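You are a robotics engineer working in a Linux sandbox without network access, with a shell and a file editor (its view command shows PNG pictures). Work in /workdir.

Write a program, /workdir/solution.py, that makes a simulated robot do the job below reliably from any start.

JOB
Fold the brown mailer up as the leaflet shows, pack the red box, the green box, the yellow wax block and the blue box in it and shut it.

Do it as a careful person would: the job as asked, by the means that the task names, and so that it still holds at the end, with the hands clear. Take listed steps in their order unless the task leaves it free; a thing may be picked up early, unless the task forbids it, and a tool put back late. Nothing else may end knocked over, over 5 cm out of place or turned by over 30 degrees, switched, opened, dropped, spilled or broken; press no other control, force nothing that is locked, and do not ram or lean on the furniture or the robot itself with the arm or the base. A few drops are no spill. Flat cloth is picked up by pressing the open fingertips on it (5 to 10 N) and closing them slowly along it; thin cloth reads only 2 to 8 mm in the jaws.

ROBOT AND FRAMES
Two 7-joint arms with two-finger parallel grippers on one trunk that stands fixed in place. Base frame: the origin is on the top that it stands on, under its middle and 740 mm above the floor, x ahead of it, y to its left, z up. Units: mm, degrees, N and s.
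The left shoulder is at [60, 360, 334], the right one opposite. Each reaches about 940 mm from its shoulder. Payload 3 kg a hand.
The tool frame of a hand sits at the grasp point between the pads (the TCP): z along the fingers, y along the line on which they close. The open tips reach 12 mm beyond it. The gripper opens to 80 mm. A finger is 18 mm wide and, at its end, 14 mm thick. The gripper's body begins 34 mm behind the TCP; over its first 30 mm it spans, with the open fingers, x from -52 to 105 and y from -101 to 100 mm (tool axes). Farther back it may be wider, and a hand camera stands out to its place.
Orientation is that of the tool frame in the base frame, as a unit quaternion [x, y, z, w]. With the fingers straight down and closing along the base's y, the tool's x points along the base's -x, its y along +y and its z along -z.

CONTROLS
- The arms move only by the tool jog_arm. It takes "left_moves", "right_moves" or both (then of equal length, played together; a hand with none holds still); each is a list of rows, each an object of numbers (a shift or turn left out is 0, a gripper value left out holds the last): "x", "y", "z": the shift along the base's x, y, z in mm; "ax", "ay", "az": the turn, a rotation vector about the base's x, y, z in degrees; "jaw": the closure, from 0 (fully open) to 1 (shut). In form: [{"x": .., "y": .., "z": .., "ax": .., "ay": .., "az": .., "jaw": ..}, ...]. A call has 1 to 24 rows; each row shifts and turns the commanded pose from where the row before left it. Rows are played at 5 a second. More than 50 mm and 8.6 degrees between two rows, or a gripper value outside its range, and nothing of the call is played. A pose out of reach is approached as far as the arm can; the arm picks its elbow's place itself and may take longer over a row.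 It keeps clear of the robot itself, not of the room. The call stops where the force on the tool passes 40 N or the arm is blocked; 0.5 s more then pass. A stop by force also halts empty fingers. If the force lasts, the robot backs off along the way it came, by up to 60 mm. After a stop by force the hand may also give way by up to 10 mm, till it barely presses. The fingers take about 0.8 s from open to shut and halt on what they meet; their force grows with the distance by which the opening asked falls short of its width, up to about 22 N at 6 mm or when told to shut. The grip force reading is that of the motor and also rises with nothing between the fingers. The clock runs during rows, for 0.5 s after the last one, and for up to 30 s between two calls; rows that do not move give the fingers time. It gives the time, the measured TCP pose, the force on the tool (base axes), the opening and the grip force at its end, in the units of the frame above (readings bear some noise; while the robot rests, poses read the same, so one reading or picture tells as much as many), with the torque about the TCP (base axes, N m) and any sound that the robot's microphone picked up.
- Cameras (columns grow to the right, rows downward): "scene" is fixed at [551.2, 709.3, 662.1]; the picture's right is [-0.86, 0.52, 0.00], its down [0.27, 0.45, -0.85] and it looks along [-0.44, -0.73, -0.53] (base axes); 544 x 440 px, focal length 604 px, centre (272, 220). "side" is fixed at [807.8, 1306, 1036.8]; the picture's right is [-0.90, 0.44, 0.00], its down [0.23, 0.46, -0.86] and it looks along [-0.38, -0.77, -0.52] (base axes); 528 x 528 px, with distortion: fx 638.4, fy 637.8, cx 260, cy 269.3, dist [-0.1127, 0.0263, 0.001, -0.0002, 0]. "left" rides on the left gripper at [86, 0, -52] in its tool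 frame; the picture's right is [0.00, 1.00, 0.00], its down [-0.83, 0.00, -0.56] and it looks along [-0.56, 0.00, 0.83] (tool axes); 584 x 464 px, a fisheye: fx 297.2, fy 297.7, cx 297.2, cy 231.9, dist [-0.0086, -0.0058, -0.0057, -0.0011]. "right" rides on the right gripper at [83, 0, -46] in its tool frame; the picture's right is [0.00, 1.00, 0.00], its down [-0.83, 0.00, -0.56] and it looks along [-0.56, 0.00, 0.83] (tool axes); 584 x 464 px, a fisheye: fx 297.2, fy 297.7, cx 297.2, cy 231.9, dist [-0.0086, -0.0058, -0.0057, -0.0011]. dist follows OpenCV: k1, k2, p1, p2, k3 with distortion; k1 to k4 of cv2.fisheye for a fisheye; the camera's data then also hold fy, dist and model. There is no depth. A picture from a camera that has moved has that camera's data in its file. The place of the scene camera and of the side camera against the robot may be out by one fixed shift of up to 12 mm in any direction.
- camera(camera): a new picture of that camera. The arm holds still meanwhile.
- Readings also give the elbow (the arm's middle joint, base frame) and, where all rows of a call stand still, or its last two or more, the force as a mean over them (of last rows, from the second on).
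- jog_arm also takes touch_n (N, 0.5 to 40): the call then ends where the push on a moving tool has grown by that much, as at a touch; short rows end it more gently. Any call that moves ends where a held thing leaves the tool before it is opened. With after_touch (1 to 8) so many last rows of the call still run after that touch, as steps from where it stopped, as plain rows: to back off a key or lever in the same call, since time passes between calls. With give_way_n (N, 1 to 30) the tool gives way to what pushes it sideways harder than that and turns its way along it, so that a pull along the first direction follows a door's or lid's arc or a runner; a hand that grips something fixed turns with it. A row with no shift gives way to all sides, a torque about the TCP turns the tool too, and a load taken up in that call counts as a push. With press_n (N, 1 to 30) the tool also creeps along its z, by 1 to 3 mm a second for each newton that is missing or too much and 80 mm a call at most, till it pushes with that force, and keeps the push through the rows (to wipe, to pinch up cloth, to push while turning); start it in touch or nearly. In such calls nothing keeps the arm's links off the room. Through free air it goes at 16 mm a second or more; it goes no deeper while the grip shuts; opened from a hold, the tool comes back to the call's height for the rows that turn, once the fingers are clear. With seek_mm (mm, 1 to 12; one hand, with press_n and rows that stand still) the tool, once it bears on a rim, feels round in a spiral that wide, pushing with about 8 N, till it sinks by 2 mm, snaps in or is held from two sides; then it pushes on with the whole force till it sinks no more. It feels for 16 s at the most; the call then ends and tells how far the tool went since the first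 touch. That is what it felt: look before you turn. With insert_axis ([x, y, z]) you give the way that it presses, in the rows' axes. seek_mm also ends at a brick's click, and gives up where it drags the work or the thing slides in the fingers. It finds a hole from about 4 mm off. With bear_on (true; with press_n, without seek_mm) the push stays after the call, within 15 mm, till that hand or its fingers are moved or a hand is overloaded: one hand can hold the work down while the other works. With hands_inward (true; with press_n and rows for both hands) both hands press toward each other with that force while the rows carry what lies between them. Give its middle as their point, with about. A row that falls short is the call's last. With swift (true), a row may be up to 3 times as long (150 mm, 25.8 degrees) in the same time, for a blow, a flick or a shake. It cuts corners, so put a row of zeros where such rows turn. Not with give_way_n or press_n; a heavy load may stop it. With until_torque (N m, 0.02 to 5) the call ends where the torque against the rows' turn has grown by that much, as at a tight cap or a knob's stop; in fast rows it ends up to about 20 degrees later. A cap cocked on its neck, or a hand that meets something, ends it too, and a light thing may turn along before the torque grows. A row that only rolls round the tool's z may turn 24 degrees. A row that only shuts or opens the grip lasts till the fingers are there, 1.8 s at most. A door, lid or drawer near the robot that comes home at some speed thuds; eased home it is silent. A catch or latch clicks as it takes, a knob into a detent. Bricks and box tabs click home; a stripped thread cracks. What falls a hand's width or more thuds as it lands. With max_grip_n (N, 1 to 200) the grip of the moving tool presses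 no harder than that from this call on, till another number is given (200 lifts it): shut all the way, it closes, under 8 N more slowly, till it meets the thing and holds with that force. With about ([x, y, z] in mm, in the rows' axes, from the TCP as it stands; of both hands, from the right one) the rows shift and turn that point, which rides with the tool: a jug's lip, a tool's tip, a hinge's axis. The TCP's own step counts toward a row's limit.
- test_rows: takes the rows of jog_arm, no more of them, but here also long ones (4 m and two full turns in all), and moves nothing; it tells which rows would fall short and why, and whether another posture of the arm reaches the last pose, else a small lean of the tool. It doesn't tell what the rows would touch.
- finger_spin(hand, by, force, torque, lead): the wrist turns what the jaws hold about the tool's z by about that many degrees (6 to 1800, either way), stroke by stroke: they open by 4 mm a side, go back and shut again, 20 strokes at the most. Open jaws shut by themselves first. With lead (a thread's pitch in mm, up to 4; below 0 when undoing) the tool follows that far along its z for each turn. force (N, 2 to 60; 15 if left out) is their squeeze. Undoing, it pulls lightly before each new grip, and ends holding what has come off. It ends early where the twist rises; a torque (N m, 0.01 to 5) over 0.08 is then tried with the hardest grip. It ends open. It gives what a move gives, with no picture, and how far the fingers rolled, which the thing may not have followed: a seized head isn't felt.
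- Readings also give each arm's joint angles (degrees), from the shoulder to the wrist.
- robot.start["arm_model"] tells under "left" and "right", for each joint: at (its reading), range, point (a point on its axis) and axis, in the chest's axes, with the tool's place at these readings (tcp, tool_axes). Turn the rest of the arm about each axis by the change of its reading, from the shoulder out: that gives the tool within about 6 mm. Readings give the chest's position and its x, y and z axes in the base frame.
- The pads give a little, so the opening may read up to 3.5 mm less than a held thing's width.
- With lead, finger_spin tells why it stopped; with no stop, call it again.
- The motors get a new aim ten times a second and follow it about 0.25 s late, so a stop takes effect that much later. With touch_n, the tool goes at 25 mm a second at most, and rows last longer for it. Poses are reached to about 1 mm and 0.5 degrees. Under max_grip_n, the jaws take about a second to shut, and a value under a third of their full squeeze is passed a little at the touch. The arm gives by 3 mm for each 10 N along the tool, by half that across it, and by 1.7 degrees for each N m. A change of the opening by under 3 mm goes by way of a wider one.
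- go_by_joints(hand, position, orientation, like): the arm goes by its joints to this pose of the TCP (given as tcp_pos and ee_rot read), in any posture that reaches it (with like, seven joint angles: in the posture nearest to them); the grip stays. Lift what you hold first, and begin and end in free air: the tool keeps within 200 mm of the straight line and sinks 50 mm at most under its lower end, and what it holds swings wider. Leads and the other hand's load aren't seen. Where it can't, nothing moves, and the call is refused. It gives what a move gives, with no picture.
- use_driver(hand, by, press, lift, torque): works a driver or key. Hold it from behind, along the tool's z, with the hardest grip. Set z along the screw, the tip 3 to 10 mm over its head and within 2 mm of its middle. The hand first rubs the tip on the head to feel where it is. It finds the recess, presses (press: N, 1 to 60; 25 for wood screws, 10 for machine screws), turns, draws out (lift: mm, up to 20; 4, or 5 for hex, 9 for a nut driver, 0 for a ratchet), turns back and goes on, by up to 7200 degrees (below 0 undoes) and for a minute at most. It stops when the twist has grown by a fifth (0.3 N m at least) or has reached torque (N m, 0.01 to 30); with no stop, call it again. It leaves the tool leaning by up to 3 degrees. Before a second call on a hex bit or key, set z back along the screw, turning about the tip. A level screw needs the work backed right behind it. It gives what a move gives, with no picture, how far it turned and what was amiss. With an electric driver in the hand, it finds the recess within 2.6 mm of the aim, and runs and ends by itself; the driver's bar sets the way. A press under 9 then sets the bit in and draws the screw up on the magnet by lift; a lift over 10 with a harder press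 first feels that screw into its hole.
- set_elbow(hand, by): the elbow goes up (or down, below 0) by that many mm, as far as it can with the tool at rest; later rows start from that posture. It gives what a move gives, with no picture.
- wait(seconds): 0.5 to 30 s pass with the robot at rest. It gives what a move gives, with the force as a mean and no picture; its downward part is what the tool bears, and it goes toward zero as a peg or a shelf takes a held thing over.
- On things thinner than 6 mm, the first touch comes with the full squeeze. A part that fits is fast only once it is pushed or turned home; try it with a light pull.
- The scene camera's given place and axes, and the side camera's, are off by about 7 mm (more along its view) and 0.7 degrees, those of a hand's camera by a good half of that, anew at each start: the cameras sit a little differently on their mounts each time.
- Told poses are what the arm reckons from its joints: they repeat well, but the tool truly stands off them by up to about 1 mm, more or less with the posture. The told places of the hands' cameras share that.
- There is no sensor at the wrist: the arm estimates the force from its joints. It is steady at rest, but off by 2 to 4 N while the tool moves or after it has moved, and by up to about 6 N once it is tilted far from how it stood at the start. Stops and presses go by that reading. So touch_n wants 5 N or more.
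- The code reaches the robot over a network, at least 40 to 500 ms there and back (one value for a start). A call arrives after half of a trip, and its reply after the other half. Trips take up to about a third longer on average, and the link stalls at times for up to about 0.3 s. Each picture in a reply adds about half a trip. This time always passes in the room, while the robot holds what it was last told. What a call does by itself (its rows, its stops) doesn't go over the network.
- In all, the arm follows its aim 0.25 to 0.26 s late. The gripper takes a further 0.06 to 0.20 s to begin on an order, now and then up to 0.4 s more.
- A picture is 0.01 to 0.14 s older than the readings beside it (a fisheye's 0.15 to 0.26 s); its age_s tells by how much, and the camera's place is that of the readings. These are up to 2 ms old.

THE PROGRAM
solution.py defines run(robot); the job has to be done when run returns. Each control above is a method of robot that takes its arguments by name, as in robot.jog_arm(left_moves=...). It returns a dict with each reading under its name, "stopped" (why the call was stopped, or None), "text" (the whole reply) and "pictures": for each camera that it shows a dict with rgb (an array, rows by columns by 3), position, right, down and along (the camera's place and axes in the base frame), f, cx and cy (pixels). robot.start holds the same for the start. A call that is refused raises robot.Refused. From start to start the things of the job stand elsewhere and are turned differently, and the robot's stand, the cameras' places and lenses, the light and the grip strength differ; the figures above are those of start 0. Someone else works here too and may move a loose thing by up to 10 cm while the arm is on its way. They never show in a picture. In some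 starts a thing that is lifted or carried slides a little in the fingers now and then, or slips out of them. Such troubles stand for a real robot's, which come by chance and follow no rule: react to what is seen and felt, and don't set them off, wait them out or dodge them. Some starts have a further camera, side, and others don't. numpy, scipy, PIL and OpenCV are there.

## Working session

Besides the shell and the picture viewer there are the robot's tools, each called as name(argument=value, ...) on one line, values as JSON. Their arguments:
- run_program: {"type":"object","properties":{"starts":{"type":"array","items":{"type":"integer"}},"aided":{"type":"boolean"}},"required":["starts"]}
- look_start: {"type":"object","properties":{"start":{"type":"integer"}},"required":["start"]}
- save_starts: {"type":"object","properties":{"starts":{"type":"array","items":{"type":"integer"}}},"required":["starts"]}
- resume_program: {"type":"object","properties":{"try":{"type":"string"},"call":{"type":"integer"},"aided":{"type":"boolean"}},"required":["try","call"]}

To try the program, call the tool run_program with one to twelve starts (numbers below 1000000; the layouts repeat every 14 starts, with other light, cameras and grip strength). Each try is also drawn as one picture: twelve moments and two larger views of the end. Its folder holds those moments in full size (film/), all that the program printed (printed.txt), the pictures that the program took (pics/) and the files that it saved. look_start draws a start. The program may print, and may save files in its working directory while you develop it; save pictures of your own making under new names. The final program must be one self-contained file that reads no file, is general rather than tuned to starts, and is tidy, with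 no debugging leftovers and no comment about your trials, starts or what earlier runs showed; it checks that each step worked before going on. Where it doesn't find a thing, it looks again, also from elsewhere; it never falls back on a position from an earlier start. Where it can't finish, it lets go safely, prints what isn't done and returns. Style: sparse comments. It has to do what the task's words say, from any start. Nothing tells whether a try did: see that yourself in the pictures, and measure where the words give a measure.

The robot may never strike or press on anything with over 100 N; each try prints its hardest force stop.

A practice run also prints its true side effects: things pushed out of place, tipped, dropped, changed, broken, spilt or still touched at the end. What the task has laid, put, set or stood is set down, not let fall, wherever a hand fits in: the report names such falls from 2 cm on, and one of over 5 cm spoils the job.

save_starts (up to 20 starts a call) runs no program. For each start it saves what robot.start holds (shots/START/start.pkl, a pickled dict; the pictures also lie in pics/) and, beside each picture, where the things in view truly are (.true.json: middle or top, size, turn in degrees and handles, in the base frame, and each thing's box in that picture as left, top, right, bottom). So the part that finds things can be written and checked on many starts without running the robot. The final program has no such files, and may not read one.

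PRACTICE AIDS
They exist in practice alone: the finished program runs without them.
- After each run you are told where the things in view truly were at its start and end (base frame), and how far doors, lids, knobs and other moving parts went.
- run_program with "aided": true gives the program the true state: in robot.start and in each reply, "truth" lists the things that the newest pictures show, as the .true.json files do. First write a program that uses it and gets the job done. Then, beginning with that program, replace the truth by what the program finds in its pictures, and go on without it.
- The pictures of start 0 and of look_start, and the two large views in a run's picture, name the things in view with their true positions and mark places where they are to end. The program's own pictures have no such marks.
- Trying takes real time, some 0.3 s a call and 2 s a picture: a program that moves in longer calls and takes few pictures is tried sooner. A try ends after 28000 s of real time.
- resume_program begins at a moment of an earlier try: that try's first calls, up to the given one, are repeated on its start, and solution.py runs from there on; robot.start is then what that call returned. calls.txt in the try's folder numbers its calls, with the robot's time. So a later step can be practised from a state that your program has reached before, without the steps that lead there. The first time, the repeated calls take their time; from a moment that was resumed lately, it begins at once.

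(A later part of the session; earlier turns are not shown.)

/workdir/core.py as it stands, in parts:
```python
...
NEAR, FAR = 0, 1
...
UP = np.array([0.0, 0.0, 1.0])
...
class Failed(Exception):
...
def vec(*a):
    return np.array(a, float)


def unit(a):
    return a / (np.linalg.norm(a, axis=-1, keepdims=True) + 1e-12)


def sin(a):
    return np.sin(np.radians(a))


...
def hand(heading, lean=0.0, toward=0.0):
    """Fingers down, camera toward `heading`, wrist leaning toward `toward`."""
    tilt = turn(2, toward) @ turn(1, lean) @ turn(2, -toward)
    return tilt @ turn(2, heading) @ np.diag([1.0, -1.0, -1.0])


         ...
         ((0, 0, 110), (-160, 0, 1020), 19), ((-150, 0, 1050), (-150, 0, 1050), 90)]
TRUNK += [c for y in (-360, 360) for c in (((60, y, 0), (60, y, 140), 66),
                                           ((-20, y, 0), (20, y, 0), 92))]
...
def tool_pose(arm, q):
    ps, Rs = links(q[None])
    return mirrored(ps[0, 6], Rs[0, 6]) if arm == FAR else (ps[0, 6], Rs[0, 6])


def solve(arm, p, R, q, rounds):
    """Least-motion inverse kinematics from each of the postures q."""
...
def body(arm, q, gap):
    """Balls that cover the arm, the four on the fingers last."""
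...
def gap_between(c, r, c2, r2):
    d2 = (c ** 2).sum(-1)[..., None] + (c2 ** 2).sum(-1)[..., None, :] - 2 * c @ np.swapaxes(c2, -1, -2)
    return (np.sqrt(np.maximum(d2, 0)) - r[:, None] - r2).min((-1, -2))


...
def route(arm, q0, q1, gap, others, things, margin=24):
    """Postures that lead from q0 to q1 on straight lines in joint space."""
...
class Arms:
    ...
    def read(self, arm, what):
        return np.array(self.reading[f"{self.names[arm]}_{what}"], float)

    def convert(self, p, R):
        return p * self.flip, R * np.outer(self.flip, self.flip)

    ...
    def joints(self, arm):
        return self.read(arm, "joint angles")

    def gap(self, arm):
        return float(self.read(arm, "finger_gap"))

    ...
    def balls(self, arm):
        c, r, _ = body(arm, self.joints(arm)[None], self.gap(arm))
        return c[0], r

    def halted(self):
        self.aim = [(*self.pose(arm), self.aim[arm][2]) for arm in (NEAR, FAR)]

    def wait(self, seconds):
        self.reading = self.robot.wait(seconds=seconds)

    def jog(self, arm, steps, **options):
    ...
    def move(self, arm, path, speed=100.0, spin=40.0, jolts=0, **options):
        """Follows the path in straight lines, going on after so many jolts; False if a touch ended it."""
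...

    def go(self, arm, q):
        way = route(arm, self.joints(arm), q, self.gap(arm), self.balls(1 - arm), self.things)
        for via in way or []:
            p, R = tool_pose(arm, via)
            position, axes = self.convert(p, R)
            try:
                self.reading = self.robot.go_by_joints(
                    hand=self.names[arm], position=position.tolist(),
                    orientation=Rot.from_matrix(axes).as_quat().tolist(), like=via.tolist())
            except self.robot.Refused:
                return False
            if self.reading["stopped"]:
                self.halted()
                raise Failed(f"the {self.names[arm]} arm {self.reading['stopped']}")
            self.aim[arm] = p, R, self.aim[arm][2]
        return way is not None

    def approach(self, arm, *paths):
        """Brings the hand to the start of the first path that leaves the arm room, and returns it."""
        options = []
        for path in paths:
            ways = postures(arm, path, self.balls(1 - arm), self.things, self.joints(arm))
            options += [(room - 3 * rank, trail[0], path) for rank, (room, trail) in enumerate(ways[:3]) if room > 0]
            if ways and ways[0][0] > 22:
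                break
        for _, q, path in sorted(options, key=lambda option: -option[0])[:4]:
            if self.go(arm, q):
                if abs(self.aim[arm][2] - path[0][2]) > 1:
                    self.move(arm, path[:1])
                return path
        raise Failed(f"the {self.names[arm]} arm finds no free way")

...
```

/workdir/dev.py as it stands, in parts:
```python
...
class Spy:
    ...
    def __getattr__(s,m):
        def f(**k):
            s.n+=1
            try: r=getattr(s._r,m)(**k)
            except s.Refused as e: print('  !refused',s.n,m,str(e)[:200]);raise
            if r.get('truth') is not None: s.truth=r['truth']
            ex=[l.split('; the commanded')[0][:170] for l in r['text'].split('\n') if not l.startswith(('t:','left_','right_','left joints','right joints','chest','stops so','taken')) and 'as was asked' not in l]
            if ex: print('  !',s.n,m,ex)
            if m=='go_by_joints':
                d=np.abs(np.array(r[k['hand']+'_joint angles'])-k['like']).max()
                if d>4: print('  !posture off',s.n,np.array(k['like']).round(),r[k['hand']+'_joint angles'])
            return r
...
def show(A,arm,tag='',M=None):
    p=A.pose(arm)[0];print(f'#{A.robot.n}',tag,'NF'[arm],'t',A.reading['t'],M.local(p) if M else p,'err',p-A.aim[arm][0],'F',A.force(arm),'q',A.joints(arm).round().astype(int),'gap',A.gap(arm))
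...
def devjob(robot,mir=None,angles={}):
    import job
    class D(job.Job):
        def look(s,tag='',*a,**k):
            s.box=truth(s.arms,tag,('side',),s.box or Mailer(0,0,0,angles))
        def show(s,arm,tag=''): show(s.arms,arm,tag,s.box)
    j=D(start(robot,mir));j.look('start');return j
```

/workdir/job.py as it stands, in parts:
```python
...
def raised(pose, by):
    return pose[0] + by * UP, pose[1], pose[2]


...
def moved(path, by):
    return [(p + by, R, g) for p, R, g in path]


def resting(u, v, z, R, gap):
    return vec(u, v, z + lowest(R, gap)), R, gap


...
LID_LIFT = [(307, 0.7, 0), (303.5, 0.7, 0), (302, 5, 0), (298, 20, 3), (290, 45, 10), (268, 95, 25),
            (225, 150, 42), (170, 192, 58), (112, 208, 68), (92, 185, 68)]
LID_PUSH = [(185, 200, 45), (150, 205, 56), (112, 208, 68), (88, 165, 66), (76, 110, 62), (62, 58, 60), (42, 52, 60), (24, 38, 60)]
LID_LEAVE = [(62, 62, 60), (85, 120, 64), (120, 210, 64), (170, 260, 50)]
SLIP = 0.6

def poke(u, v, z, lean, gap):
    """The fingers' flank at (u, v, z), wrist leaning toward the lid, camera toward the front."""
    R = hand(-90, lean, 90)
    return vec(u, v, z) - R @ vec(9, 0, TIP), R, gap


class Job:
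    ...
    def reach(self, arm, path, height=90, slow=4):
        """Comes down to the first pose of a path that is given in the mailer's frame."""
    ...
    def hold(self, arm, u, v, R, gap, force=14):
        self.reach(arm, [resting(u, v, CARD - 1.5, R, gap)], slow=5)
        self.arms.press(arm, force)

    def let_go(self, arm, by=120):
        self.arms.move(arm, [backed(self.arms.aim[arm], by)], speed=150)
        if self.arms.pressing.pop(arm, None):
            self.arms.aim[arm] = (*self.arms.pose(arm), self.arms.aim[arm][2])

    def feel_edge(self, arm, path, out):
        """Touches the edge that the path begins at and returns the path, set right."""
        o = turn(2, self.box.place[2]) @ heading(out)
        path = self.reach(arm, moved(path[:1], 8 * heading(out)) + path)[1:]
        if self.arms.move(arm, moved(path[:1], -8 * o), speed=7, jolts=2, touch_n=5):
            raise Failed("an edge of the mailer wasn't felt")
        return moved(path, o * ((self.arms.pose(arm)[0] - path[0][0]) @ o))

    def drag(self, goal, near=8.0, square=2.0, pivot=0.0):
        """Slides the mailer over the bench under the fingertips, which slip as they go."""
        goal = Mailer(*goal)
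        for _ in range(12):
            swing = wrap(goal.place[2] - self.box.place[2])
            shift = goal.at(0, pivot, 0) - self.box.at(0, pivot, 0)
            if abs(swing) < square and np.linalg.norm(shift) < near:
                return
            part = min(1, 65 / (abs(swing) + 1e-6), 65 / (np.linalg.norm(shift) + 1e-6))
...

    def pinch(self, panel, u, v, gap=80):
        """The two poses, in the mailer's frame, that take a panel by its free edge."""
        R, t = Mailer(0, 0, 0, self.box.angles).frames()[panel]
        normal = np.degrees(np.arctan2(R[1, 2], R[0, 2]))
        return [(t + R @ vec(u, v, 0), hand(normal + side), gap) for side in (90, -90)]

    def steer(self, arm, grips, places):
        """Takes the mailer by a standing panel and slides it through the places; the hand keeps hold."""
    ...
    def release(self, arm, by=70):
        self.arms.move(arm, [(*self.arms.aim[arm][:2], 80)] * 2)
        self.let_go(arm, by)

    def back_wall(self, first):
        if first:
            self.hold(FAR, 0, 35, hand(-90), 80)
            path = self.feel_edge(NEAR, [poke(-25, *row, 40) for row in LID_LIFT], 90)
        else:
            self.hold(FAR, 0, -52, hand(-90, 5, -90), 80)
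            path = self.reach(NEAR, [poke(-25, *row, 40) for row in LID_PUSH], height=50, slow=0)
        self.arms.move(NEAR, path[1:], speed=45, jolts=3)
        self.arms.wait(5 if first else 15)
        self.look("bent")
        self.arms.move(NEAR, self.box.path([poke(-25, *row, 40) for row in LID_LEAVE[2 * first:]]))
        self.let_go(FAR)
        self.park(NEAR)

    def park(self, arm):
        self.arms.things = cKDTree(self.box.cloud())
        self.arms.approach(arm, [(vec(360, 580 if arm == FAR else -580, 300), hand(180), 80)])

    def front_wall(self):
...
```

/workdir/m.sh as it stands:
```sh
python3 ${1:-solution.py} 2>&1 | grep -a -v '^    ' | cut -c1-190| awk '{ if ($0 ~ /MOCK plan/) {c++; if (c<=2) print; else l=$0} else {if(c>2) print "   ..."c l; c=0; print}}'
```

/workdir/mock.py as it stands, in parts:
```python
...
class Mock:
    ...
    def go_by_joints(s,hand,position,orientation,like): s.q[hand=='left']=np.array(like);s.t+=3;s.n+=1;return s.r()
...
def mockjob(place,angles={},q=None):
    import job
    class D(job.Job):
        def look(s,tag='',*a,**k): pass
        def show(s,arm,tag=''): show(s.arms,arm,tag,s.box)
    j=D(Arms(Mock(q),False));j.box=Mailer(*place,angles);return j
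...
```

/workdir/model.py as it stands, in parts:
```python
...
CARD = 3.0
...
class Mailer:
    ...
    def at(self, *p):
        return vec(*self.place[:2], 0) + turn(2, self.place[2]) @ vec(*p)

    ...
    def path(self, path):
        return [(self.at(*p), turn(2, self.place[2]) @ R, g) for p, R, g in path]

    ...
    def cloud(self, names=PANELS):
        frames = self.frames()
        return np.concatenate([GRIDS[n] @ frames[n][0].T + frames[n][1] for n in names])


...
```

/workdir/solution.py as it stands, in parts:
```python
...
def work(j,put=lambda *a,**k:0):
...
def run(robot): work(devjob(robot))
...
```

run_program(starts=[0,4], aided=true)

```text
start 0: the program crashed; ended at 20 s after 13 calls; force stops 6, the hardest at 40 N; side effects: mailer is still touched; picture: runs/023_start0/film.png
truly, at the start (base frame, mm): brown mailer middle [142.0, -195.0, 2.0], turned 87.0 degrees; red box middle [97.0, 179.0, 22.0], turned 89.0 degrees; brown mailer inside top [138.0, -195.0, 3.0], turned 87.0 degrees; green box middle [29.0, 179.0, 22.0], turned 89.0 degrees; yellow wax block middle [229.0, 177.0, 21.0], turned 89.0 degrees; blue box middle [164.0, 178.0, 21.0], turned 89.0 degrees
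truly, at the end (base frame, mm): brown mailer middle [177.0, -208.0, 2.0], turned 82.0 degrees; red box middle [97.0, 179.0, 22.0], turned 89.0 degrees; brown mailer inside top [173.0, -208.0, 3.0], turned 82.0 degrees; green box middle [29.0, 179.0, 22.0], turned 89.0 degrees; yellow wax block middle [229.0, 177.0, 21.0], turned 89.0 degrees; blue box middle [164.0, 178.0, 21.0], turned 89.0 degrees; brown mailer front wall middle [272.0, -222.0, 2.0], turned to 0.1 degrees (shut 90.0, open 0.0); brown mailer back wall middle [83.0, -195.0, 2.0], turned to 0.0 degrees (shut 90.0, open 0.0); brown mailer left outer wall middle [158.0, -342.0, 2.0], turned to 0.1 degrees (shut 90.0, open 0.0); brown mailer right outer wall middle [197.0, -75.0, 2.0], turned to 0.0 degrees (shut 90.0, open 0.0); brown mailer left front ear middle [252.0, -349.0, 2.0], turned to 0.0 degrees (shut 90.0, open 0.0); brown mailer right front ear middle [289.0, -94.0, 2.0], turned to 0.0 degrees (shut 90.0, open 0.0); brown mailer right back ear middle [102.0, -67.0, 2.0], turned to 0.0 degrees (shut 90.0, open 0.0); brown mailer left wall top middle [153.0, -376.0, 2.0], turned to -0.0 degrees (shut 90.0, open 0.0); brown mailer right wall top middle [202.0, -40.0, 2.0], turned to 0.0 degrees (shut 90.0, open 0.0); brown mailer lid middle [-10.0, -181.0, 2.0], turned to 0.0 degrees (shut 90.0, open 0.0)
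truly, parts that move: brown mailer left front ear turns from 90 (shut) to 0 (open) degrees: -0 at the start, -0 to -0 on the way, 0 at the end; brown mailer left inner wall turns from 90 (shut) to 0 (open) degrees: 0 at the start, 0 to 0 on the way, 0 at the end; brown mailer left wall top turns from 90 (shut) to 0 (open) degrees: 0 at the start, 0 to 0 on the way, -0 at the end; brown mailer left outer wall turns from 90 (shut) to 0 (open) degrees: 0 at the start, 0 to 0.1 on the way, 0.1 at the end; brown mailer back wall turns from 90 (shut) to 0 (open) degrees: -0 at the start, -0 to -0 on the way, 0 at the end; brown mailer right back ear turns from 90 (shut) to 0 (open) degrees: 0 at the start, 0 to 0 on the way, 0 at the end; brown mailer front wall turns from 90 (shut) to 0 (open) degrees: 0 at the start, 0 to 0.1 on the way, 0.1 at the end; brown mailer right outer wall turns from 90 (shut) to 0 (open) degrees: 0 at the start, 0 to 0.1 on the way, 0 at the end
#1 start [ 142. -195.   87.]  
  ! 8 jog_arm ['stopped in row 3 (left hand): the force on the tool passed its limit at 40 N (the readings are from after the stop)']
  ! 9 jog_arm ['stopped in row 5 (left hand): the force on the tool passed its limit at 40 N (the readings are from after the stop)']
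  ! 10 jog_arm ['stopped in row 6 (left hand): the force on the tool passed its limit at 40 N (the readings are from after the stop)']
  ! 11 jog_arm ['stopped in row 5 (left hand): the force on the tool passed its limit at 40 N (the readings are from after the stop)']
  ! 12 jog_arm ['stopped in row 5 (left hand): the force on the tool passed its limit at 40 N (the readings are from after the stop)']
  ! 13 jog_arm ['stopped in row 4 (left hand): the force on the tool passed its limit at 40 N (the readings are from after the stop)']
Traceback (most recent call last):
  File "solution.py", line 20, in run
    def run(robot): work(devjob(robot))
                    ~~~~^^^^^^^^^^^^^^^
  File "solution.py", line 11, in work
    j.drag((c[0],c[1],yaw),25,20,pivot=65)
    ~~~~~~^^^^^^^^^^^^^^^^^^^^^^^^^^^^^^^^
  File "/workdir/job.py", line 120, in drag
    self.arms.move(FAR, path[2:-1], speed=40, spin=30, jolts=5)
    ~~~~~~~~~~~~~~^^^^^^^^^^^^^^^^^^^^^^^^^^^^^^^^^^^^^^^^^^^^^
  File "/workdir/core.py", line 315, in move
    raise Failed(f"the {self.names[arm]} arm {why}")
core.Failed: the left arm stopped in row 4 (left hand): the force on the tool passed its limit at 40 N (the readings are from after the stop); the commanded pose is now the measured one

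start 4: the program crashed; ended at 11 s after 10 calls; force stops 0; side effects: none; picture: runs/023_start4/film.png
truly, at the start (base frame, mm): brown mailer middle [50.0, 169.0, 2.0], turned -84.0 degrees; red box middle [141.0, -206.0, 22.0], turned -87.0 degrees; brown mailer inside top [54.0, 170.0, 3.0], turned -84.0 degrees; green box middle [209.0, -203.0, 22.0], turned -87.0 degrees; yellow wax block middle [10.0, -212.0, 21.0], turned -87.0 degrees; blue box middle [74.0, -209.0, 21.0], turned -87.0 degrees; mailer leaflet middle [522.0, 81.0, 133.0], turned -79.0 degrees; yellow cloth middle [338.0, -612.0, 13.0], its own corners [[389.0, -664.0, 5.0], [432.0, -559.0, 1.0], [262.0, -519.0, 1.0], [246.0, -716.0, 1.0]], 40% lying open; teal t-shirt middle [426.0, -388.0, 35.0], its own corners (two of the hem, then the upper outer ends) [[431.0, -307.0, 2.0], [449.0, -383.0, 1.0], [328.0, -404.0, 1.0], [499.0, -327.0, 3.0]], the middle of its top edge [374.0, -480.0, 2.0], 17% lying open; red towel middle [125.0, -609.0, 19.0], its own corners [[29.0, -660.0, 18.0], [54.0, -528.0, 3.0], [64.0, -531.0, 18.0], [149.0, -681.0, 41.0]], 29% lying open; brown mailer right lid wing middle [252.0, 75.0, 2.0], turned to 0.0 degrees (shut 90.0, open 0.0); brown mailer tuck flap middle [329.0, 199.0, 2.0], turned to -0.0 degrees (shut 90.0, open 0.0)
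truly, at the end (base frame, mm): brown mailer middle [50.0, 169.0, 2.0], turned -84.0 degrees; red box middle [141.0, -206.0, 22.0], turned -87.0 degrees; brown mailer inside top [54.0, 170.0, 3.0], turned -84.0 degrees; green box middle [209.0, -203.0, 22.0], turned -87.0 degrees; yellow wax block middle [10.0, -212.0, 21.0], turned -87.0 degrees; blue box middle [74.0, -209.0, 21.0], turned -87.0 degrees; mailer leaflet middle [522.0, 81.0, 133.0], turned -79.0 degrees; teal t-shirt middle [426.0, -388.0, 35.0], its own corners (two of the hem, then the upper outer ends) [[431.0, -307.0, 2.0], [449.0, -383.0, 1.0], [328.0, -404.0, 1.0], [499.0, -327.0, 3.0]], the middle of its top edge [374.0, -480.0, 2.0], 17% lying open; brown mailer right lid wing middle [252.0, 75.0, 2.0], turned to 0.0 degrees (shut 90.0, open 0.0); brown mailer left lid wing middle [228.0, 304.0, 2.0], turned to 0.0 degrees (shut 90.0, open 0.0); brown mailer right back ear middle [158.0, 51.0, 2.0], turned to 0.0 degrees (shut 90.0, open 0.0); brown mailer tuck flap middle [329.0, 199.0, 2.0], turned to -0.0 degrees (shut 90.0, open 0.0); order board middle [104.0, -207.0, 6.0], turned -87.0 degrees
truly, parts that move: brown mailer right lid wing turns from 90 (shut) to 0 (open) degrees: 0 at the start, 0 to 0 on the way, 0 at the end; brown mailer tuck flap turns from 90 (shut) to 0 (open) degrees: -0 at the start, -0 to -0 on the way, -0 at the end; brown mailer left lid wing turns from 90 (shut) to 0 (open) degrees: 0 at the start, 0 to 0 on the way, 0 at the end; brown mailer right back ear turns from 90 (shut) to 0 (open) degrees: 0 at the start, 0 to 0 on the way, 0 at the end
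#1 start [  50. -169.  -96.]  
  !refused 8 go_by_joints it found no way there; nothing moved
  !refused 9 go_by_joints it found no way there; nothing moved
  !refused 10 go_by_joints it found no way there; nothing moved
Traceback (most recent call last):
  File "solution.py", line 20, in run
    def run(robot): work(devjob(robot))
                    ~~~~^^^^^^^^^^^^^^^
  File "solution.py", line 12, in work
    put(60,-170,-90);j.drag((60,-170,-90),pivot=65)
                     ~~~~~~^^^^^^^^^^^^^^^^^^^^^^^^
  File "/workdir/job.py", line 117, in drag
    path = self.arms.approach(FAR, *strokes)
  File "/workdir/core.py", line 365, in approach
    raise Failed(f"the {self.names[arm]} arm finds no free way")
core.Failed: the right arm finds no free way
```

```bash
cd /workdir && cut -c1-330 runs/023_start4/calls.txt | tail -8; ls runs/023_start4
```

```text
1 0.1 s camera
2 1.3 s jog_arm
3 2.5 s jog_arm
4 5.5 s go_by_joints
5 7.0 s go_by_joints
6 8.3 s go_by_joints
7 10.7 s go_by_joints
calls.txt
film
film.png
pics
printed.txt
solution.py
```

View /workdir/runs/023_start4/film.png

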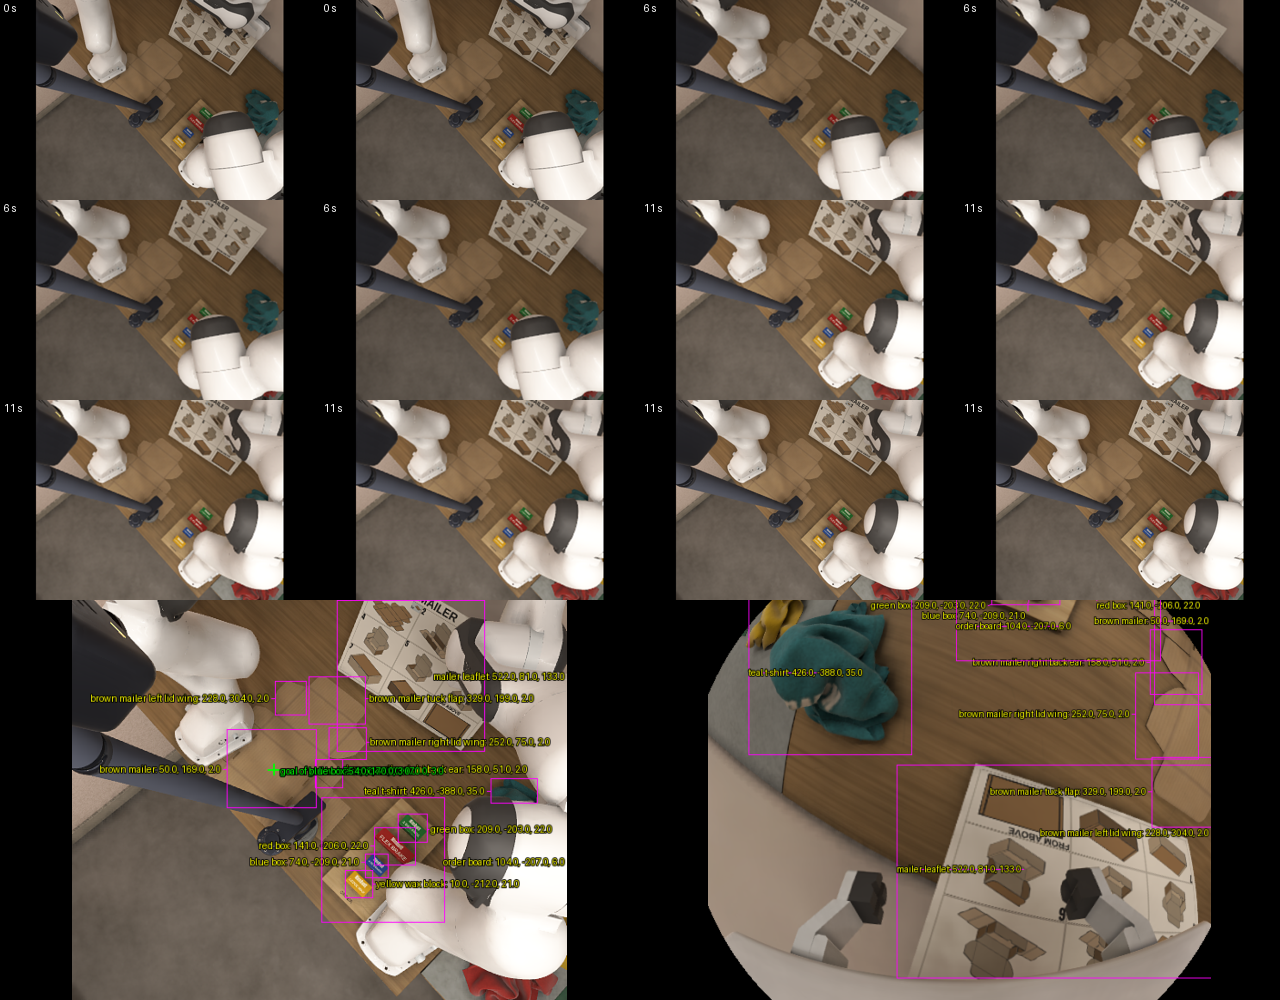

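```bash
cd /workdir && python3 - <<'E'
s=open('dev.py').read()
s=s.replace("print('  !refused',s.n,m,str(e)[:200]);raise","print('  !refused',s.n,m,str(e)[:200],*[np.round(k[x]) for x in ('position','like') if x in k],s.last.get(k.get('hand','')+'_joint angles'));raise")
s=s.replace("s.n=0\n","s.n=0;s.last=r.start\n").replace("            if r.get('truth') is not None: s.truth=r['truth']","            s.last=r\n            if r.get('truth') is not None: s.truth=r['truth']")
s=s.replace("l.split('; the commanded')[0][:170]","l.split('; the commanded')[0].replace(' (the readings are from after the stop)','').replace('the force on the tool passed its limit','force')[:170]")
open('dev.py','w').write(s)
s=open('job.py').read()
s=s.replace("speed=40, spin=30, jolts=5","speed=15, spin=15, jolts=8")
open('job.py','w').write(s)
s=open('solution.py').read()
s=s.replace("def run(robot): work(devjob(robot))","""def run(robot):
    try: work(devjob(robot))
    except Failed as e: print('FAILED',e)""")
open('solution.py','w').write(s)
E
```

```text
(no output)
```

run_program(starts=[0,4], aided=true)

```text
start 0: the program ran to its end; ended at 29 s after 15 calls; force stops 0; side effects: mailer is still touched; picture: runs/024_start0/film.png
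truly, at the start (base frame, mm): brown mailer middle [142.0, -195.0, 2.0], turned 87.0 degrees; red box middle [97.0, 179.0, 22.0], turned 89.0 degrees; brown mailer inside top [138.0, -195.0, 3.0], turned 87.0 degrees; green box middle [29.0, 179.0, 22.0], turned 89.0 degrees; yellow wax block middle [229.0, 177.0, 21.0], turned 89.0 degrees; blue box middle [164.0, 178.0, 21.0], turned 89.0 degrees
truly, at the end (base frame, mm): brown mailer middle [196.0, -219.0, 2.0], turned 73.0 degrees; red box middle [97.0, 179.0, 22.0], turned 89.0 degrees; brown mailer inside top [192.0, -218.0, 3.0], turned 73.0 degrees; green box middle [29.0, 179.0, 22.0], turned 89.0 degrees; yellow wax block middle [229.0, 177.0, 21.0], turned 89.0 degrees; blue box middle [164.0, 178.0, 21.0], turned 89.0 degrees; brown mailer back wall middle [104.0, -191.0, 2.0], turned to 0.0 degrees (shut 90.0, open 0.0); brown mailer front wall middle [287.0, -247.0, 2.0], turned to 0.1 degrees (shut 90.0, open 0.0); brown mailer right outer wall middle [235.0, -90.0, 2.0], turned to 0.0 degrees (shut 90.0, open 0.0); brown mailer left outer wall middle [156.0, -348.0, 2.0], turned to 0.0 degrees (shut 90.0, open 0.0); brown mailer right back ear middle [143.0, -68.0, 2.0], turned to 0.0 degrees (shut 90.0, open 0.0); brown mailer left back ear middle [68.0, -314.0, 2.0], turned to 0.0 degrees (shut 90.0, open 0.0); brown mailer lid middle [15.0, -164.0, 2.0], turned to -0.0 degrees (shut 90.0, open 0.0); brown mailer right wall top middle [245.0, -57.0, 2.0], turned to 0.0 degrees (shut 90.0, open 0.0); brown mailer left wall top middle [146.0, -381.0, 2.0], turned to -0.0 degrees (shut 90.0, open 0.0); brown mailer right front ear middle [323.0, -124.0, 2.0], turned to 0.0 degrees (shut 90.0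, open 0.0)
truly, parts that move: brown mailer left front ear turns from 90 (shut) to 0 (open) degrees: -0 at the start, -0 to -0 on the way, 0 at the end; brown mailer left inner wall turns from 90 (shut) to 0 (open) degrees: 0 at the start, 0 to 0 on the way, 0 at the end; brown mailer left wall top turns from 90 (shut) to 0 (open) degrees: 0 at the start, 0 to 0 on the way, -0 at the end; brown mailer left outer wall turns from 90 (shut) to 0 (open) degrees: 0 at the start, 0 to 0 on the way, 0 at the end; brown mailer back wall turns from 90 (shut) to 0 (open) degrees: -0 at the start, -0 to -0 on the way, 0 at the end; brown mailer right back ear turns from 90 (shut) to 0 (open) degrees: 0 at the start, 0 to 0 on the way, 0 at the end; brown mailer front wall turns from 90 (shut) to 0 (open) degrees: 0 at the start, 0 to 0.1 on the way, 0.1 at the end; brown mailer right outer wall turns from 90 (shut) to 0 (open) degrees: 0 at the start, 0 to 0 on the way, 0 at the end
#1 start [ 142. -195.   87.]  
#11  [ 188. -215.   75.]  
  ! 15 jog_arm ["left hand out of reach, approached as far as the arm can: row 9 (row 9: the arm would meet the robot's body; short by 2.0 mm and 3.0 degrees)"]
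FAILED the left arm fell short

start 4: the program ran to its end; ended at 11 s after 10 calls; force stops 0; side effects: none; picture: runs/024_start4/film.png
truly, at the start (base frame, mm): brown mailer middle [50.0, 169.0, 2.0], turned -84.0 degrees; red box middle [141.0, -206.0, 22.0], turned -87.0 degrees; brown mailer inside top [54.0, 170.0, 3.0], turned -84.0 degrees; green box middle [209.0, -203.0, 22.0], turned -87.0 degrees; yellow wax block middle [10.0, -212.0, 21.0], turned -87.0 degrees; blue box middle [74.0, -209.0, 21.0], turned -87.0 degrees; mailer leaflet middle [522.0, 81.0, 133.0], turned -79.0 degrees; yellow cloth middle [338.0, -612.0, 13.0], its own corners [[389.0, -664.0, 5.0], [432.0, -559.0, 1.0], [262.0, -519.0, 1.0], [246.0, -716.0, 1.0]], 40% lying open; teal t-shirt middle [426.0, -388.0, 35.0], its own corners (two of the hem, then the upper outer ends) [[431.0, -307.0, 2.0], [449.0, -383.0, 1.0], [328.0, -404.0, 1.0], [499.0, -327.0, 3.0]], the middle of its top edge [374.0, -480.0, 2.0], 17% lying open; red towel middle [125.0, -609.0, 19.0], its own corners [[29.0, -660.0, 18.0], [54.0, -528.0, 3.0], [64.0, -531.0, 18.0], [149.0, -681.0, 41.0]], 29% lying open; brown mailer right lid wing middle [252.0, 75.0, 2.0], turned to 0.0 degrees (shut 90.0, open 0.0); brown mailer tuck flap middle [329.0, 199.0, 2.0], turned to -0.0 degrees (shut 90.0, open 0.0)
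truly, at the end (base frame, mm): brown mailer middle [50.0, 169.0, 2.0], turned -84.0 degrees; red box middle [141.0, -206.0, 22.0], turned -87.0 degrees; brown mailer inside top [54.0, 170.0, 3.0], turned -84.0 degrees; green box middle [209.0, -203.0, 22.0], turned -87.0 degrees; yellow wax block middle [10.0, -212.0, 21.0], turned -87.0 degrees; blue box middle [74.0, -209.0, 21.0], turned -87.0 degrees; mailer leaflet middle [522.0, 81.0, 133.0], turned -79.0 degrees; teal t-shirt middle [426.0, -388.0, 35.0], its own corners (two of the hem, then the upper outer ends) [[431.0, -307.0, 2.0], [449.0, -383.0, 1.0], [328.0, -404.0, 1.0], [499.0, -327.0, 3.0]], the middle of its top edge [374.0, -480.0, 2.0], 17% lying open; brown mailer right lid wing middle [252.0, 75.0, 2.0], turned to 0.0 degrees (shut 90.0, open 0.0); brown mailer left lid wing middle [228.0, 304.0, 2.0], turned to 0.0 degrees (shut 90.0, open 0.0); brown mailer right back ear middle [158.0, 51.0, 2.0], turned to 0.0 degrees (shut 90.0, open 0.0); brown mailer tuck flap middle [329.0, 199.0, 2.0], turned to -0.0 degrees (shut 90.0, open 0.0); order board middle [104.0, -207.0, 6.0], turned -87.0 degrees
truly, parts that move: brown mailer right lid wing turns from 90 (shut) to 0 (open) degrees: 0 at the start, 0 to 0 on the way, 0 at the end; brown mailer tuck flap turns from 90 (shut) to 0 (open) degrees: -0 at the start, -0 to -0 on the way, -0 at the end; brown mailer left lid wing turns from 90 (shut) to 0 (open) degrees: 0 at the start, 0 to 0 on the way, 0 at the end; brown mailer right back ear turns from 90 (shut) to 0 (open) degrees: 0 at the start, 0 to 0 on the way, 0 at the end
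#1 start [  50. -169.  -96.]  
  !refused 8 go_by_joints it found no way there; nothing moved [112. 178. 114.] [ 82.  20.   1. 128.  17.  35.  67.] [14.8, -4.7, 18.3, 130.7, -5.2, 67.4, 9.9]
  !refused 9 go_by_joints it found no way there; nothing moved [112. 178. 114.] [ 78.  20.   5. 128.  14.  35.  69.] [14.8, -4.7, 18.3, 130.7, -5.2, 67.4, 9.9]
  !refused 10 go_by_joints it found no way there; nothing moved [112. 178. 114.] [ 85.  20.  -1. 128.  18.  35.  66.] [14.8, -4.7, 18.3, 130.7, -5.2, 67.4, 9.9]
FAILED the right arm finds no free way
```

```bash
cd /workdir
cp solution.py s_fold.py; cat > solution.py <<'E'
import sys;sys.path.insert(0,'/workdir')
from dev import *
from job import *
import re
def why(arm,q,gap,others=None):
    c,r,link=body(arm,q[None],gap);c=c[0];k=link>=2
    D=np.linalg.norm(c[k][:,None]-TRUNK_BALLS[:,:3],axis=2)-r[k][:,None]-TRUNK_BALLS[:,3];i,j=np.unravel_index(D.argmin(),D.shape)
    B=np.r_[BALLS[:,:4],np.zeros((4,4))][k][i]
    return f'trunk {D.min():.0f} ball {B.round()} vs {TRUNK_BALLS[j,:3].round()} other {gap_between(c[None],r,*others)[0]:.0f}'
def run(robot):
    j=devjob(robot);A=j.arms
    j.park(NEAR)
    for h in (0,60,120,180,-60,-120):
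        try: A.approach(FAR,[(vec(280,-150,120),hand(h),80)])
        except Failed as e: print(h,e);continue
        for tgt in ((100,-320,120),(100,-320,15),(20,-170,120),(20,-170,15),(40,-20,60)):
            d=(vec(*tgt)-A.aim[FAR][0])/24
            t=robot.test_rows(left_moves=[dict(x=d[0],y=d[1],z=d[2])]*24)['text']
            m=re.search(r'rows? (\d+)',t);n=int(m.group(1)) if m and 'short' in t else 24
            q=A.joints(FAR)[None]
            for i in range(1,n+1): q,ok=solve(FAR,A.aim[FAR][0]+i*d,hand(h),q,8)
            print(h,tgt,n,(A.aim[FAR][0]+n*d).round(),why(FAR,q[0],80,A.balls(NEAR)),re.findall(r'\(row \d+: ([^;]*);',t)[:1])
        if h==0: print(t[:600])
E
```

```text
(no output)
```

run_program(starts=[0], aided=true)

```text
start 0: the program ran to its end; ended at 29 s after 39 calls; force stops 0; side effects: none; picture: runs/025_start0/film.png
truly, at the start (base frame, mm): brown mailer middle [142.0, -195.0, 2.0], turned 87.0 degrees; red box middle [97.0, 179.0, 22.0], turned 89.0 degrees; brown mailer inside top [138.0, -195.0, 3.0], turned 87.0 degrees; green box middle [29.0, 179.0, 22.0], turned 89.0 degrees; yellow wax block middle [229.0, 177.0, 21.0], turned 89.0 degrees; blue box middle [164.0, 178.0, 21.0], turned 89.0 degrees
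truly, at the end (base frame, mm): brown mailer middle [142.0, -195.0, 2.0], turned 87.0 degrees; red box middle [97.0, 179.0, 22.0], turned 89.0 degrees; brown mailer inside top [138.0, -195.0, 3.0], turned 87.0 degrees; green box middle [29.0, 179.0, 22.0], turned 89.0 degrees; yellow wax block middle [229.0, 177.0, 21.0], turned 89.0 degrees; blue box middle [164.0, 178.0, 21.0], turned 89.0 degrees; brown mailer front wall middle [237.0, -201.0, 2.0], turned to 0.0 degrees (shut 90.0, open 0.0); brown mailer right front ear middle [244.0, -72.0, 2.0], turned to -0.0 degrees (shut 90.0, open 0.0); brown mailer right outer wall middle [150.0, -61.0, 2.0], turned to 0.0 degrees (shut 90.0, open 0.0); brown mailer right wall top middle [152.0, -26.0, 2.0], turned to 0.0 degrees (shut 90.0, open 0.0); brown mailer left front ear middle [229.0, -329.0, 2.0], turned to -0.0 degrees (shut 90.0, open 0.0); brown mailer right inner wall middle [154.0, 9.0, 2.0], turned to 0.0 degrees (shut 90.0, open 0.0); brown mailer left outer wall middle [135.0, -330.0, 2.0], turned to 0.0 degrees (shut 90.0, open 0.0); brown mailer back wall middle [47.0, -190.0, 2.0], turned to -0.0 degrees (shut 90.0, open 0.0); brown mailer right back ear middle [55.0, -62.0, 2.0], turned to 0.0 degrees (shut 90.0, open 0.0); brown mailer left wall top middle [133.0, -365.0, 2.0], turned to 0.0 degrees (shut 90.0, open 0.0)
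truly, parts that move: brown mailer left front ear turns from 90 (shut) to 0 (open) degrees: -0 at the start, -0 to -0 on the way, -0 at the end; brown mailer left inner wall turns from 90 (shut) to 0 (open) degrees: 0 at the start, 0 to 0 on the way, 0 at the end; brown mailer left wall top turns from 90 (shut) to 0 (open) degrees: 0 at the start, 0 to 0 on the way, 0 at the end; brown mailer left outer wall turns from 90 (shut) to 0 (open) degrees: 0 at the start, 0 to 0 on the way, 0 at the end; brown mailer front wall turns from 90 (shut) to 0 (open) degrees: 0 at the start, 0 to 0 on the way, 0 at the end; brown mailer right front ear turns from 90 (shut) to 0 (open) degrees: -0 at the start, -0 to -0 on the way, -0 at the end; brown mailer right outer wall turns from 90 (shut) to 0 (open) degrees: 0 at the start, 0 to 0 on the way, 0 at the end; brown mailer right wall top turns from 90 (shut) to 0 (open) degrees: 0 at the start, 0 to 0 on the way, 0 at the end
5. -120.] vs [-55.   0. 423.] other 47 []
120 (20, -170, 15) 24 [  20. -170.   15.] trunk -24 ball [   4.    0.   71. -140.] vs [-42.   0. 349.] other 71 []
120 (40, -20, 60) 24 [ 40. -20.  60.] trunk -29 ball [  6.   0.  -9. -56.] vs [ 30.   0. 110.] other 188 ["the arm would meet the robot's body"]
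180 (100, -320, 120) 12 [ 190. -235.  120.] trunk 51 ball [  6.  90.   0. -58.] vs [  60. -360.  140.] other 3 ['the arm would meet the other arm']
180 (100, -320, 15) 12 [ 190. -235.   68.] trunk 45 ball [  6.   0.  72. -76.] vs [  60. -360.  140.] other 5 ['the arm would meet the other arm']
180 (20, -170, 120) 24 [  20. -170.  120.] trunk -40 ball [   4.    0.   85. -120.] vs [-55.   0. 423.] other 36 ["the arm would meet the robot's body"]
180 (20, -170, 15) 16 [ 107. -163.   50.] trunk 14 ball [   4.    0.   85. -120.] vs [-45.   0. 364.] other 40 ["the arm would meet the robot's body"]
180 (40, -20, 60) 24 [ 40. -20.  60.] trunk -39 ball [  6.   0. -27. -56.] vs [ 30.   0. 110.] other 181 ["the arm would meet the robot's body"]
-60 (100, -320, 120) 12 [ 190. -235.  120.] trunk 22 ball [  6.   0. -80. -56.] vs [  60. -360.  140.] other 3 ['the arm would meet the other arm']
-60 (100, -320, 15) 10 [ 205. -221.   76.] trunk 36 ball [  6.   0. -80. -56.] vs [  60. -360.  140.] other 24 ["the arm would meet the robot's body"]
-60 (20, -170, 120) 24 [  20. -170.  120.] trunk -37 ball [   4.    0.   85. -120.] vs [-55.   0. 423.] other 35 []
-60 (20, -170, 15) 21 [  52. -168.   28.] trunk -16 ball [   4.    0.   85. -120.] vs [-42.   0. 349.] other 52 ["the arm would meet the robot's body"]
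-60 (40, -20, 60) 23 [ 50. -25.  63.] trunk -38 ball [  6. -34.   0. -60.] vs [ 30.   0. 110.] other 180 ["the arm would meet the robot's body"]
-120 (100, -320, 120) 8 [ 220. -207.  120.] trunk 35 ball [  3. -82.   0.  80.] vs [-73.   0. 528.] other 6 ['the arm would meet the other arm']
-120 (100, -320, 15) 9 [ 212. -214.   81.] trunk 22 ball [  3. -82.   0.  80.] vs [-68.   0. 498.] other 7 ['the arm would meet the other arm']
-120 (20, -170, 120) 16 [ 107. -163.  120.] trunk -18 ball [   4.    0.   44. -180.] vs [-63.   0. 468.] other 35 ["the arm would meet the robot's body"]
-120 (20, -170, 15) 14 [ 128. -162.   59.] trunk -12 ball [  3. -82.   0. 125.] vs [-66.   0. 483.] other 42 ["the arm would meet the robot's body"]
-120 (40, -20, 60) 16 [120. -63.  80.] trunk -30 ball [   4.    0.   85. -120.] vs [-50.   0. 393.] other 136 ["the arm would meet the robot's body"]
```

```bash
cd /workdir && head -22 runs/025_start0/printed.txt | cut -c1-620 | sed 's/  */ /g; s/the arm would meet//'
```

```text
#1 start [ 142. -195. 87.] 
0 (100, -320, 120) 12 [ 190. -235. 120.] trunk 53 ball [ 6. 0. -80. -56.] vs [ 60. -360. 140.] other 3 [' the other arm']
0 (100, -320, 15) 12 [ 190. -235. 67.] trunk 45 ball [ 6. 0. -72. -76.] vs [ 60. -360. 140.] other 5 [' the other arm']
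0 (20, -170, 120) 24 [ 20. -170. 120.] trunk -37 ball [ 4. 0. 85. -120.] vs [-55. 0. 423.] other 32 []
0 (20, -170, 15) 16 [ 107. -163. 50.] trunk 17 ball [ 4. 0. 85. -120.] vs [-45. 0. 364.] other 40 [" the robot's body"]
0 (40, -20, 60) 23 [ 50. -25. 62.] trunk -31 ball [ 6. 0. 27. -56.] vs [ 30. 0. 110.] other 163 [" the robot's body"]
left hand would fall short: row 23, 24 (row 23:  the robot's body; short by 12.0 mm and 0.0 degrees; no clear posture reaches the last pose from here; it does with the tool turned by [21.0, 21.0, 0.0] degrees about the base axes)
60 (100, -320, 120) 12 [ 190. -235. 120.] trunk 65 ball [ 6. -34. 0. -60.] vs [ 60. -360. 140.] other 3 [' the other arm']
60 (100, -320, 15) 12 [ 190. -235. 67.] trunk 60 ball [ 6. -34. 0. -74.] vs [ 60. -360. 140.] other 5 [' the other arm']
60 (20, -170, 120) 24 [ 20. -170. 120.] trunk -39 ball [ 4. 0. 85. -120.] vs [-55. 0. 423.] other 41 []
60 (20, -170, 15) 24 [ 20. -170. 15.] trunk -25 ball [ 4. 0. 71. -140.] vs [-42. 0. 349.] other 70 []
60 (40, -20, 60) 18 [100. -52. 75.] trunk -29 ball [ 6. 0. 80. -56.] vs [ 30. 0. 110.] other 147 [" the robot's body"]
120 (100, -320, 120) 12 [ 190. -235. 120.] trunk 22 ball [ 6. 0. 80. -56.] vs [ 60. -360. 140.] other 3 [' the other arm']
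120 (100, -320, 15) 10 [ 205. -221. 76.] trunk 36 ball [ 6. 0. 80. -56.] vs [ 60. -360. 140.] other 24 [" the robot's body"]
120 (20, -170, 120) 24 [ 20. -170. 120.] trunk -40 ball [ 4. 0. 85. -120.] vs [-55. 0. 423.] other 47 []
120 (20, -170, 15) 24 [ 20. -170. 15.] trunk -24 ball [ 4. 0. 71. -140.] vs [-42. 0. 349.] other 71 []
120 (40, -20, 60) 24 [ 40. -20. 60.] trunk -29 ball [ 6. 0. -9. -56.] vs [ 30. 0. 110.] other 188 [" the robot's body"]
180 (100, -320, 120) 12 [ 190. -235. 120.] trunk 51 ball [ 6. 90. 0. -58.] vs [ 60. -360. 140.] other 3 [' the other arm']
180 (100, -320, 15) 12 [ 190. -235. 68.] trunk 45 ball [ 6. 0. 72. -76.] vs [ 60. -360. 140.] other 5 [' the other arm']
180 (20, -170, 120) 24 [ 20. -170. 120.] trunk -40 ball [ 4. 0. 85. -120.] vs [-55. 0. 423.] other 36 [" the robot's body"]
180 (20, -170, 15) 16 [ 107. -163. 50.] trunk 14 ball [ 4. 0. 85. -120.] vs [-45. 0. 364.] other 40 [" the robot's body"]
180 (40, -20, 60) 24 [ 40. -20. 60.] trunk -39 ball [ 6. 0. -27. -56.] vs [ 30. 0. 110.] other 181 [" the robot's body"]
```

```bash
cd /workdir
python3 - <<'E'
s=open('core.py').read()
s=s.replace("((60, y, 0), (60, y, 140), 66)","((60, y, 0), (60, y, 90), 88)")
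old=s[s.index("    def go(self, arm, q):"):s.index("    def approach(")]
new='''    def swing(self, arm, q):
        """Goes to the posture by the joints; a last stretch that they refuse is jogged."""
        line = np.linspace(self.joints(arm), q, 17)
        poses = [(*tool_pose(arm, via), self.aim[arm][2]) for via in line]
        for k in (16, 14, 12, 8, 0):
            position, axes = self.convert(*poses[k][:2])
            try:
                self.reading = self.robot.go_by_joints(
                    hand=self.names[arm], position=position.tolist(),
                    orientation=Rot.from_matrix(axes).as_quat().tolist(), like=line[k].tolist())
            except self.robot.Refused:
                continue
            self.aim[arm] = poses[k]
            if self.reading["stopped"]:
                self.halted()
                raise Failed(f"the {self.names[arm]} arm {self.reading['stopped']}")
            break
        self.move(arm, poses[k + 1:], speed=200)

    def go(self, arm, q):
        way = route(arm, self.joints(arm), q, self.gap(arm), self.balls(1 - arm), self.things)
        for via in way or []:
            self.swing(arm, via)
        return way is not None

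'''
s=s.replace(old,new)
open('core.py','w').write(s)
s=open('job.py').read()
old=s[s.index("    def drag("):s.index("    def pinch(")]
new='''    def drag(self, x, y, near=10.0):
        """Slides the mailer over the bench under the fingertips, which slip as they go."""
        for _ in range(8):
            shift = vec(x, y, 0) - self.box.at(0, 0, 0)
            if np.linalg.norm(shift) < near:
                return
            shift = unit(shift) * min(130, np.linalg.norm(shift) * (1 + SLIP))
            ahead = np.sign(-sin(self.box.place[2]))
            strokes = []
            for facing in (-90, 90) if self.box.angles["back"] < 20 else (-90,):
                p, R, g = self.box.path([resting(0, 35 * ahead, CARD - 2.5, hand(facing, 10, 90 * ahead), 80)])[0]
                strokes.append([(p + 100 * UP, R, g), (p, R, g), (p + shift, R, g), (p + shift + 100 * UP, R, g)])
            self.arms.things = cKDTree(self.box.cloud())
            path = self.arms.approach(FAR, *strokes)
            self.arms.move(FAR, [raised(path[1], 12), raised(path[1], 6)], speed=200)
            self.arms.move(FAR, path[1:2], speed=7, jolts=2)
            self.arms.move(FAR, path[2:3], speed=16, jolts=8)
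            self.arms.move(FAR, path[3:], speed=200)
            self.look()
        raise Failed("the mailer doesn't slide into place")

'''
s=s.replace(old,new).replace("SLIP = 0.6","SLIP = 0.35")
old=s[s.index("    def back_wall("):s.index("    def park(")]
new='''    def back_wall(self, fully):
        if fully:
            self.hold(FAR, 0, -50, hand(-90, 12, -90), 80)
        else:
            self.hold(FAR, 0, 45, hand(-90), 80)
        if self.box.angles["back"] < 15:
            rows = LID_LIFT + LID_PUSH[3:] * fully
            path = self.feel_edge(NEAR, [poke(-25, *row, 40) for row in rows], 90)
        else:
            path = self.reach(NEAR, [poke(-25, *row, 40) for row in LID_PUSH], height=50, slow=0)
        self.arms.move(NEAR, path[1:], speed=45, jolts=3)
        self.arms.wait(15 if fully else 5)
        self.look("bent")
        self.arms.move(NEAR, self.box.path([poke(-25, *row, 40) for row in LID_LEAVE[0 if fully else 2:]]))
        self.let_go(FAR)
        self.look("rest")
        self.park(NEAR)

'''
s=s.replace(old,new)
open('job.py','w').write(s)
open('solution.py','w').write('''import sys;sys.path.insert(0,'/workdir')
from dev import *
from job import *
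def work(j,put=lambda *a,**k:0):
    A=j.arms
    for a in (NEAR,FAR): A.shift(a,vec(0,0,120),speed=200)
    j.park(NEAR)
    if j.box.place[2]>0:
        j.drag(245,-165);put(245,-165,j.box.place[2])
        j.front_wall();j.look('rest');put(*j.box.place,front=78);j.park(NEAR)
        j.steer(FAR,j.pinch('front',30,-112),[(215,-158,a) for a in (110,150,190,230,270)]);j.show(FAR);j.release(FAR);j.look('turned');put(215,-158,-90,front=78)
        j.back_wall(True)
    else:
        j.drag(60,-170,15);put(60,-170,j.box.place[2])
        j.back_wall(False);put(60,-170,j.box.place[2],back=40)
        j.drag(178,-172);put(178,-172,j.box.place[2],back=40)
        j.back_wall(True);put(178,-172,j.box.place[2],back=78)
        j.steer(FAR,moved(j.pinch('tuck',0,290),vec(0,-15,0)),[(165,-185,-65),(158,-190,-40),(158,-190,-15),(158,-190,10),(175,-182,30),(215,-175,50),(240,-175,70),(245,-175,90)]);j.show(FAR);j.release(FAR);j.look('turned')
        put(245,-175,90,back=78)
        j.front_wall();j.look('rest')
def run(robot):
    try: work(devjob(robot))
    except Failed as e: print('FAILED',e)
if __name__=='__main__':
    from mock import *
    import job
    d=job.Job.drag
    def drag(s,x,y,*a,**k):
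        s.look=lambda *a:setattr(s,'box',Mailer(x,y,s.box.place[2],s.box.angles));d(s,x,y,*a,**k);del s.look
    job.Job.drag=drag
    def put(*a,**k): j.box=Mailer(*a,k);print('PUT',np.array(a))
    for p in ((142,-195,87),(134,-179,-99)):
        j=mockjob(p);work(j,put);print(j.arms.reading['t'],j.arms.robot.n)
''')
E
./m.sh
```

```text
  MOCK tight 1 N -24 67 [ 651.5 -225.9  396.7] [ 9.  8.  4. 98. -1. 73. 14.]
  MOCK plan N [ 360. -580.  300.] room 30 [-40 -29   3 153   2  57 -38] [-40 -29   3 153   2  57 -38] 2 {}
  MOCK plan F [ 302. -160.  114.] room 22 [  71   24    5  121   12   39 -116] [  60   25    3  118   11   42 -128] 12 {}
  MOCK route 2 0.0 [11.4 44.3]
PUT [ 245. -165.   87.]
  MOCK plan F [239. -85.  15.] room 30 [ 60  13   8 143 -34  23 -85] [ 66  28  -1 137 -49  14 -71] 5 {}
  MOCK plan N [ 280. -221.   44.] room 11 [ 33  -2 -11 165  -1  17  26] [ 25   9   2 161  23  38   8] 19 {'other': (11, 18), 'leaf': (15, 4)}
PUT [ 245. -165.   87.]
  MOCK plan N [ 360. -580.  300.] room 30 [-40 -29   3 153   2  57 -38] [-40 -29   3 153   2  57 -38] 2 {}
  MOCK plan F [ 141. -188.   49.] room 22 [  33   26   28  124  -21   35 -196] [ 92  30  -9 125  11  26 -16] 20 {}
#32  F t 88.4 [-28.4 102.5  49.1] err [-0.3  0.   0.2] F [0. 0. 0.] q [ 92  30  -9 125  11  26 -16] gap 2.0
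PUT [ 215 -158  -90]
  MOCK plan F [ 165. -158.   15.] room 23 [ 90  19 -10 132 -19  28  97] [ 90  33 -11 129 -20  18 101] 5 {}
  MOCK route 2 0.0 [15.4 30.6]
  MOCK plan N [ 254. -133.   36.] room -110 [ 39  20 -13 131   9  30  19] [ 33  29   0 138  30  71   8] 26 {'leaf': (-110, 4)}
Traceback (most recent call last):
  File "/workdir/solution.py", line 33, in <module>
  File "/workdir/solution.py", line 12, in work
  File "/workdir/job.py", line 141, in back_wall
  File "/workdir/job.py", line 86, in feel_edge
  File "/workdir/job.py", line 69, in reach
  File "/workdir/core.py", line 373, in approach
core.Failed: the right arm finds no free way
```

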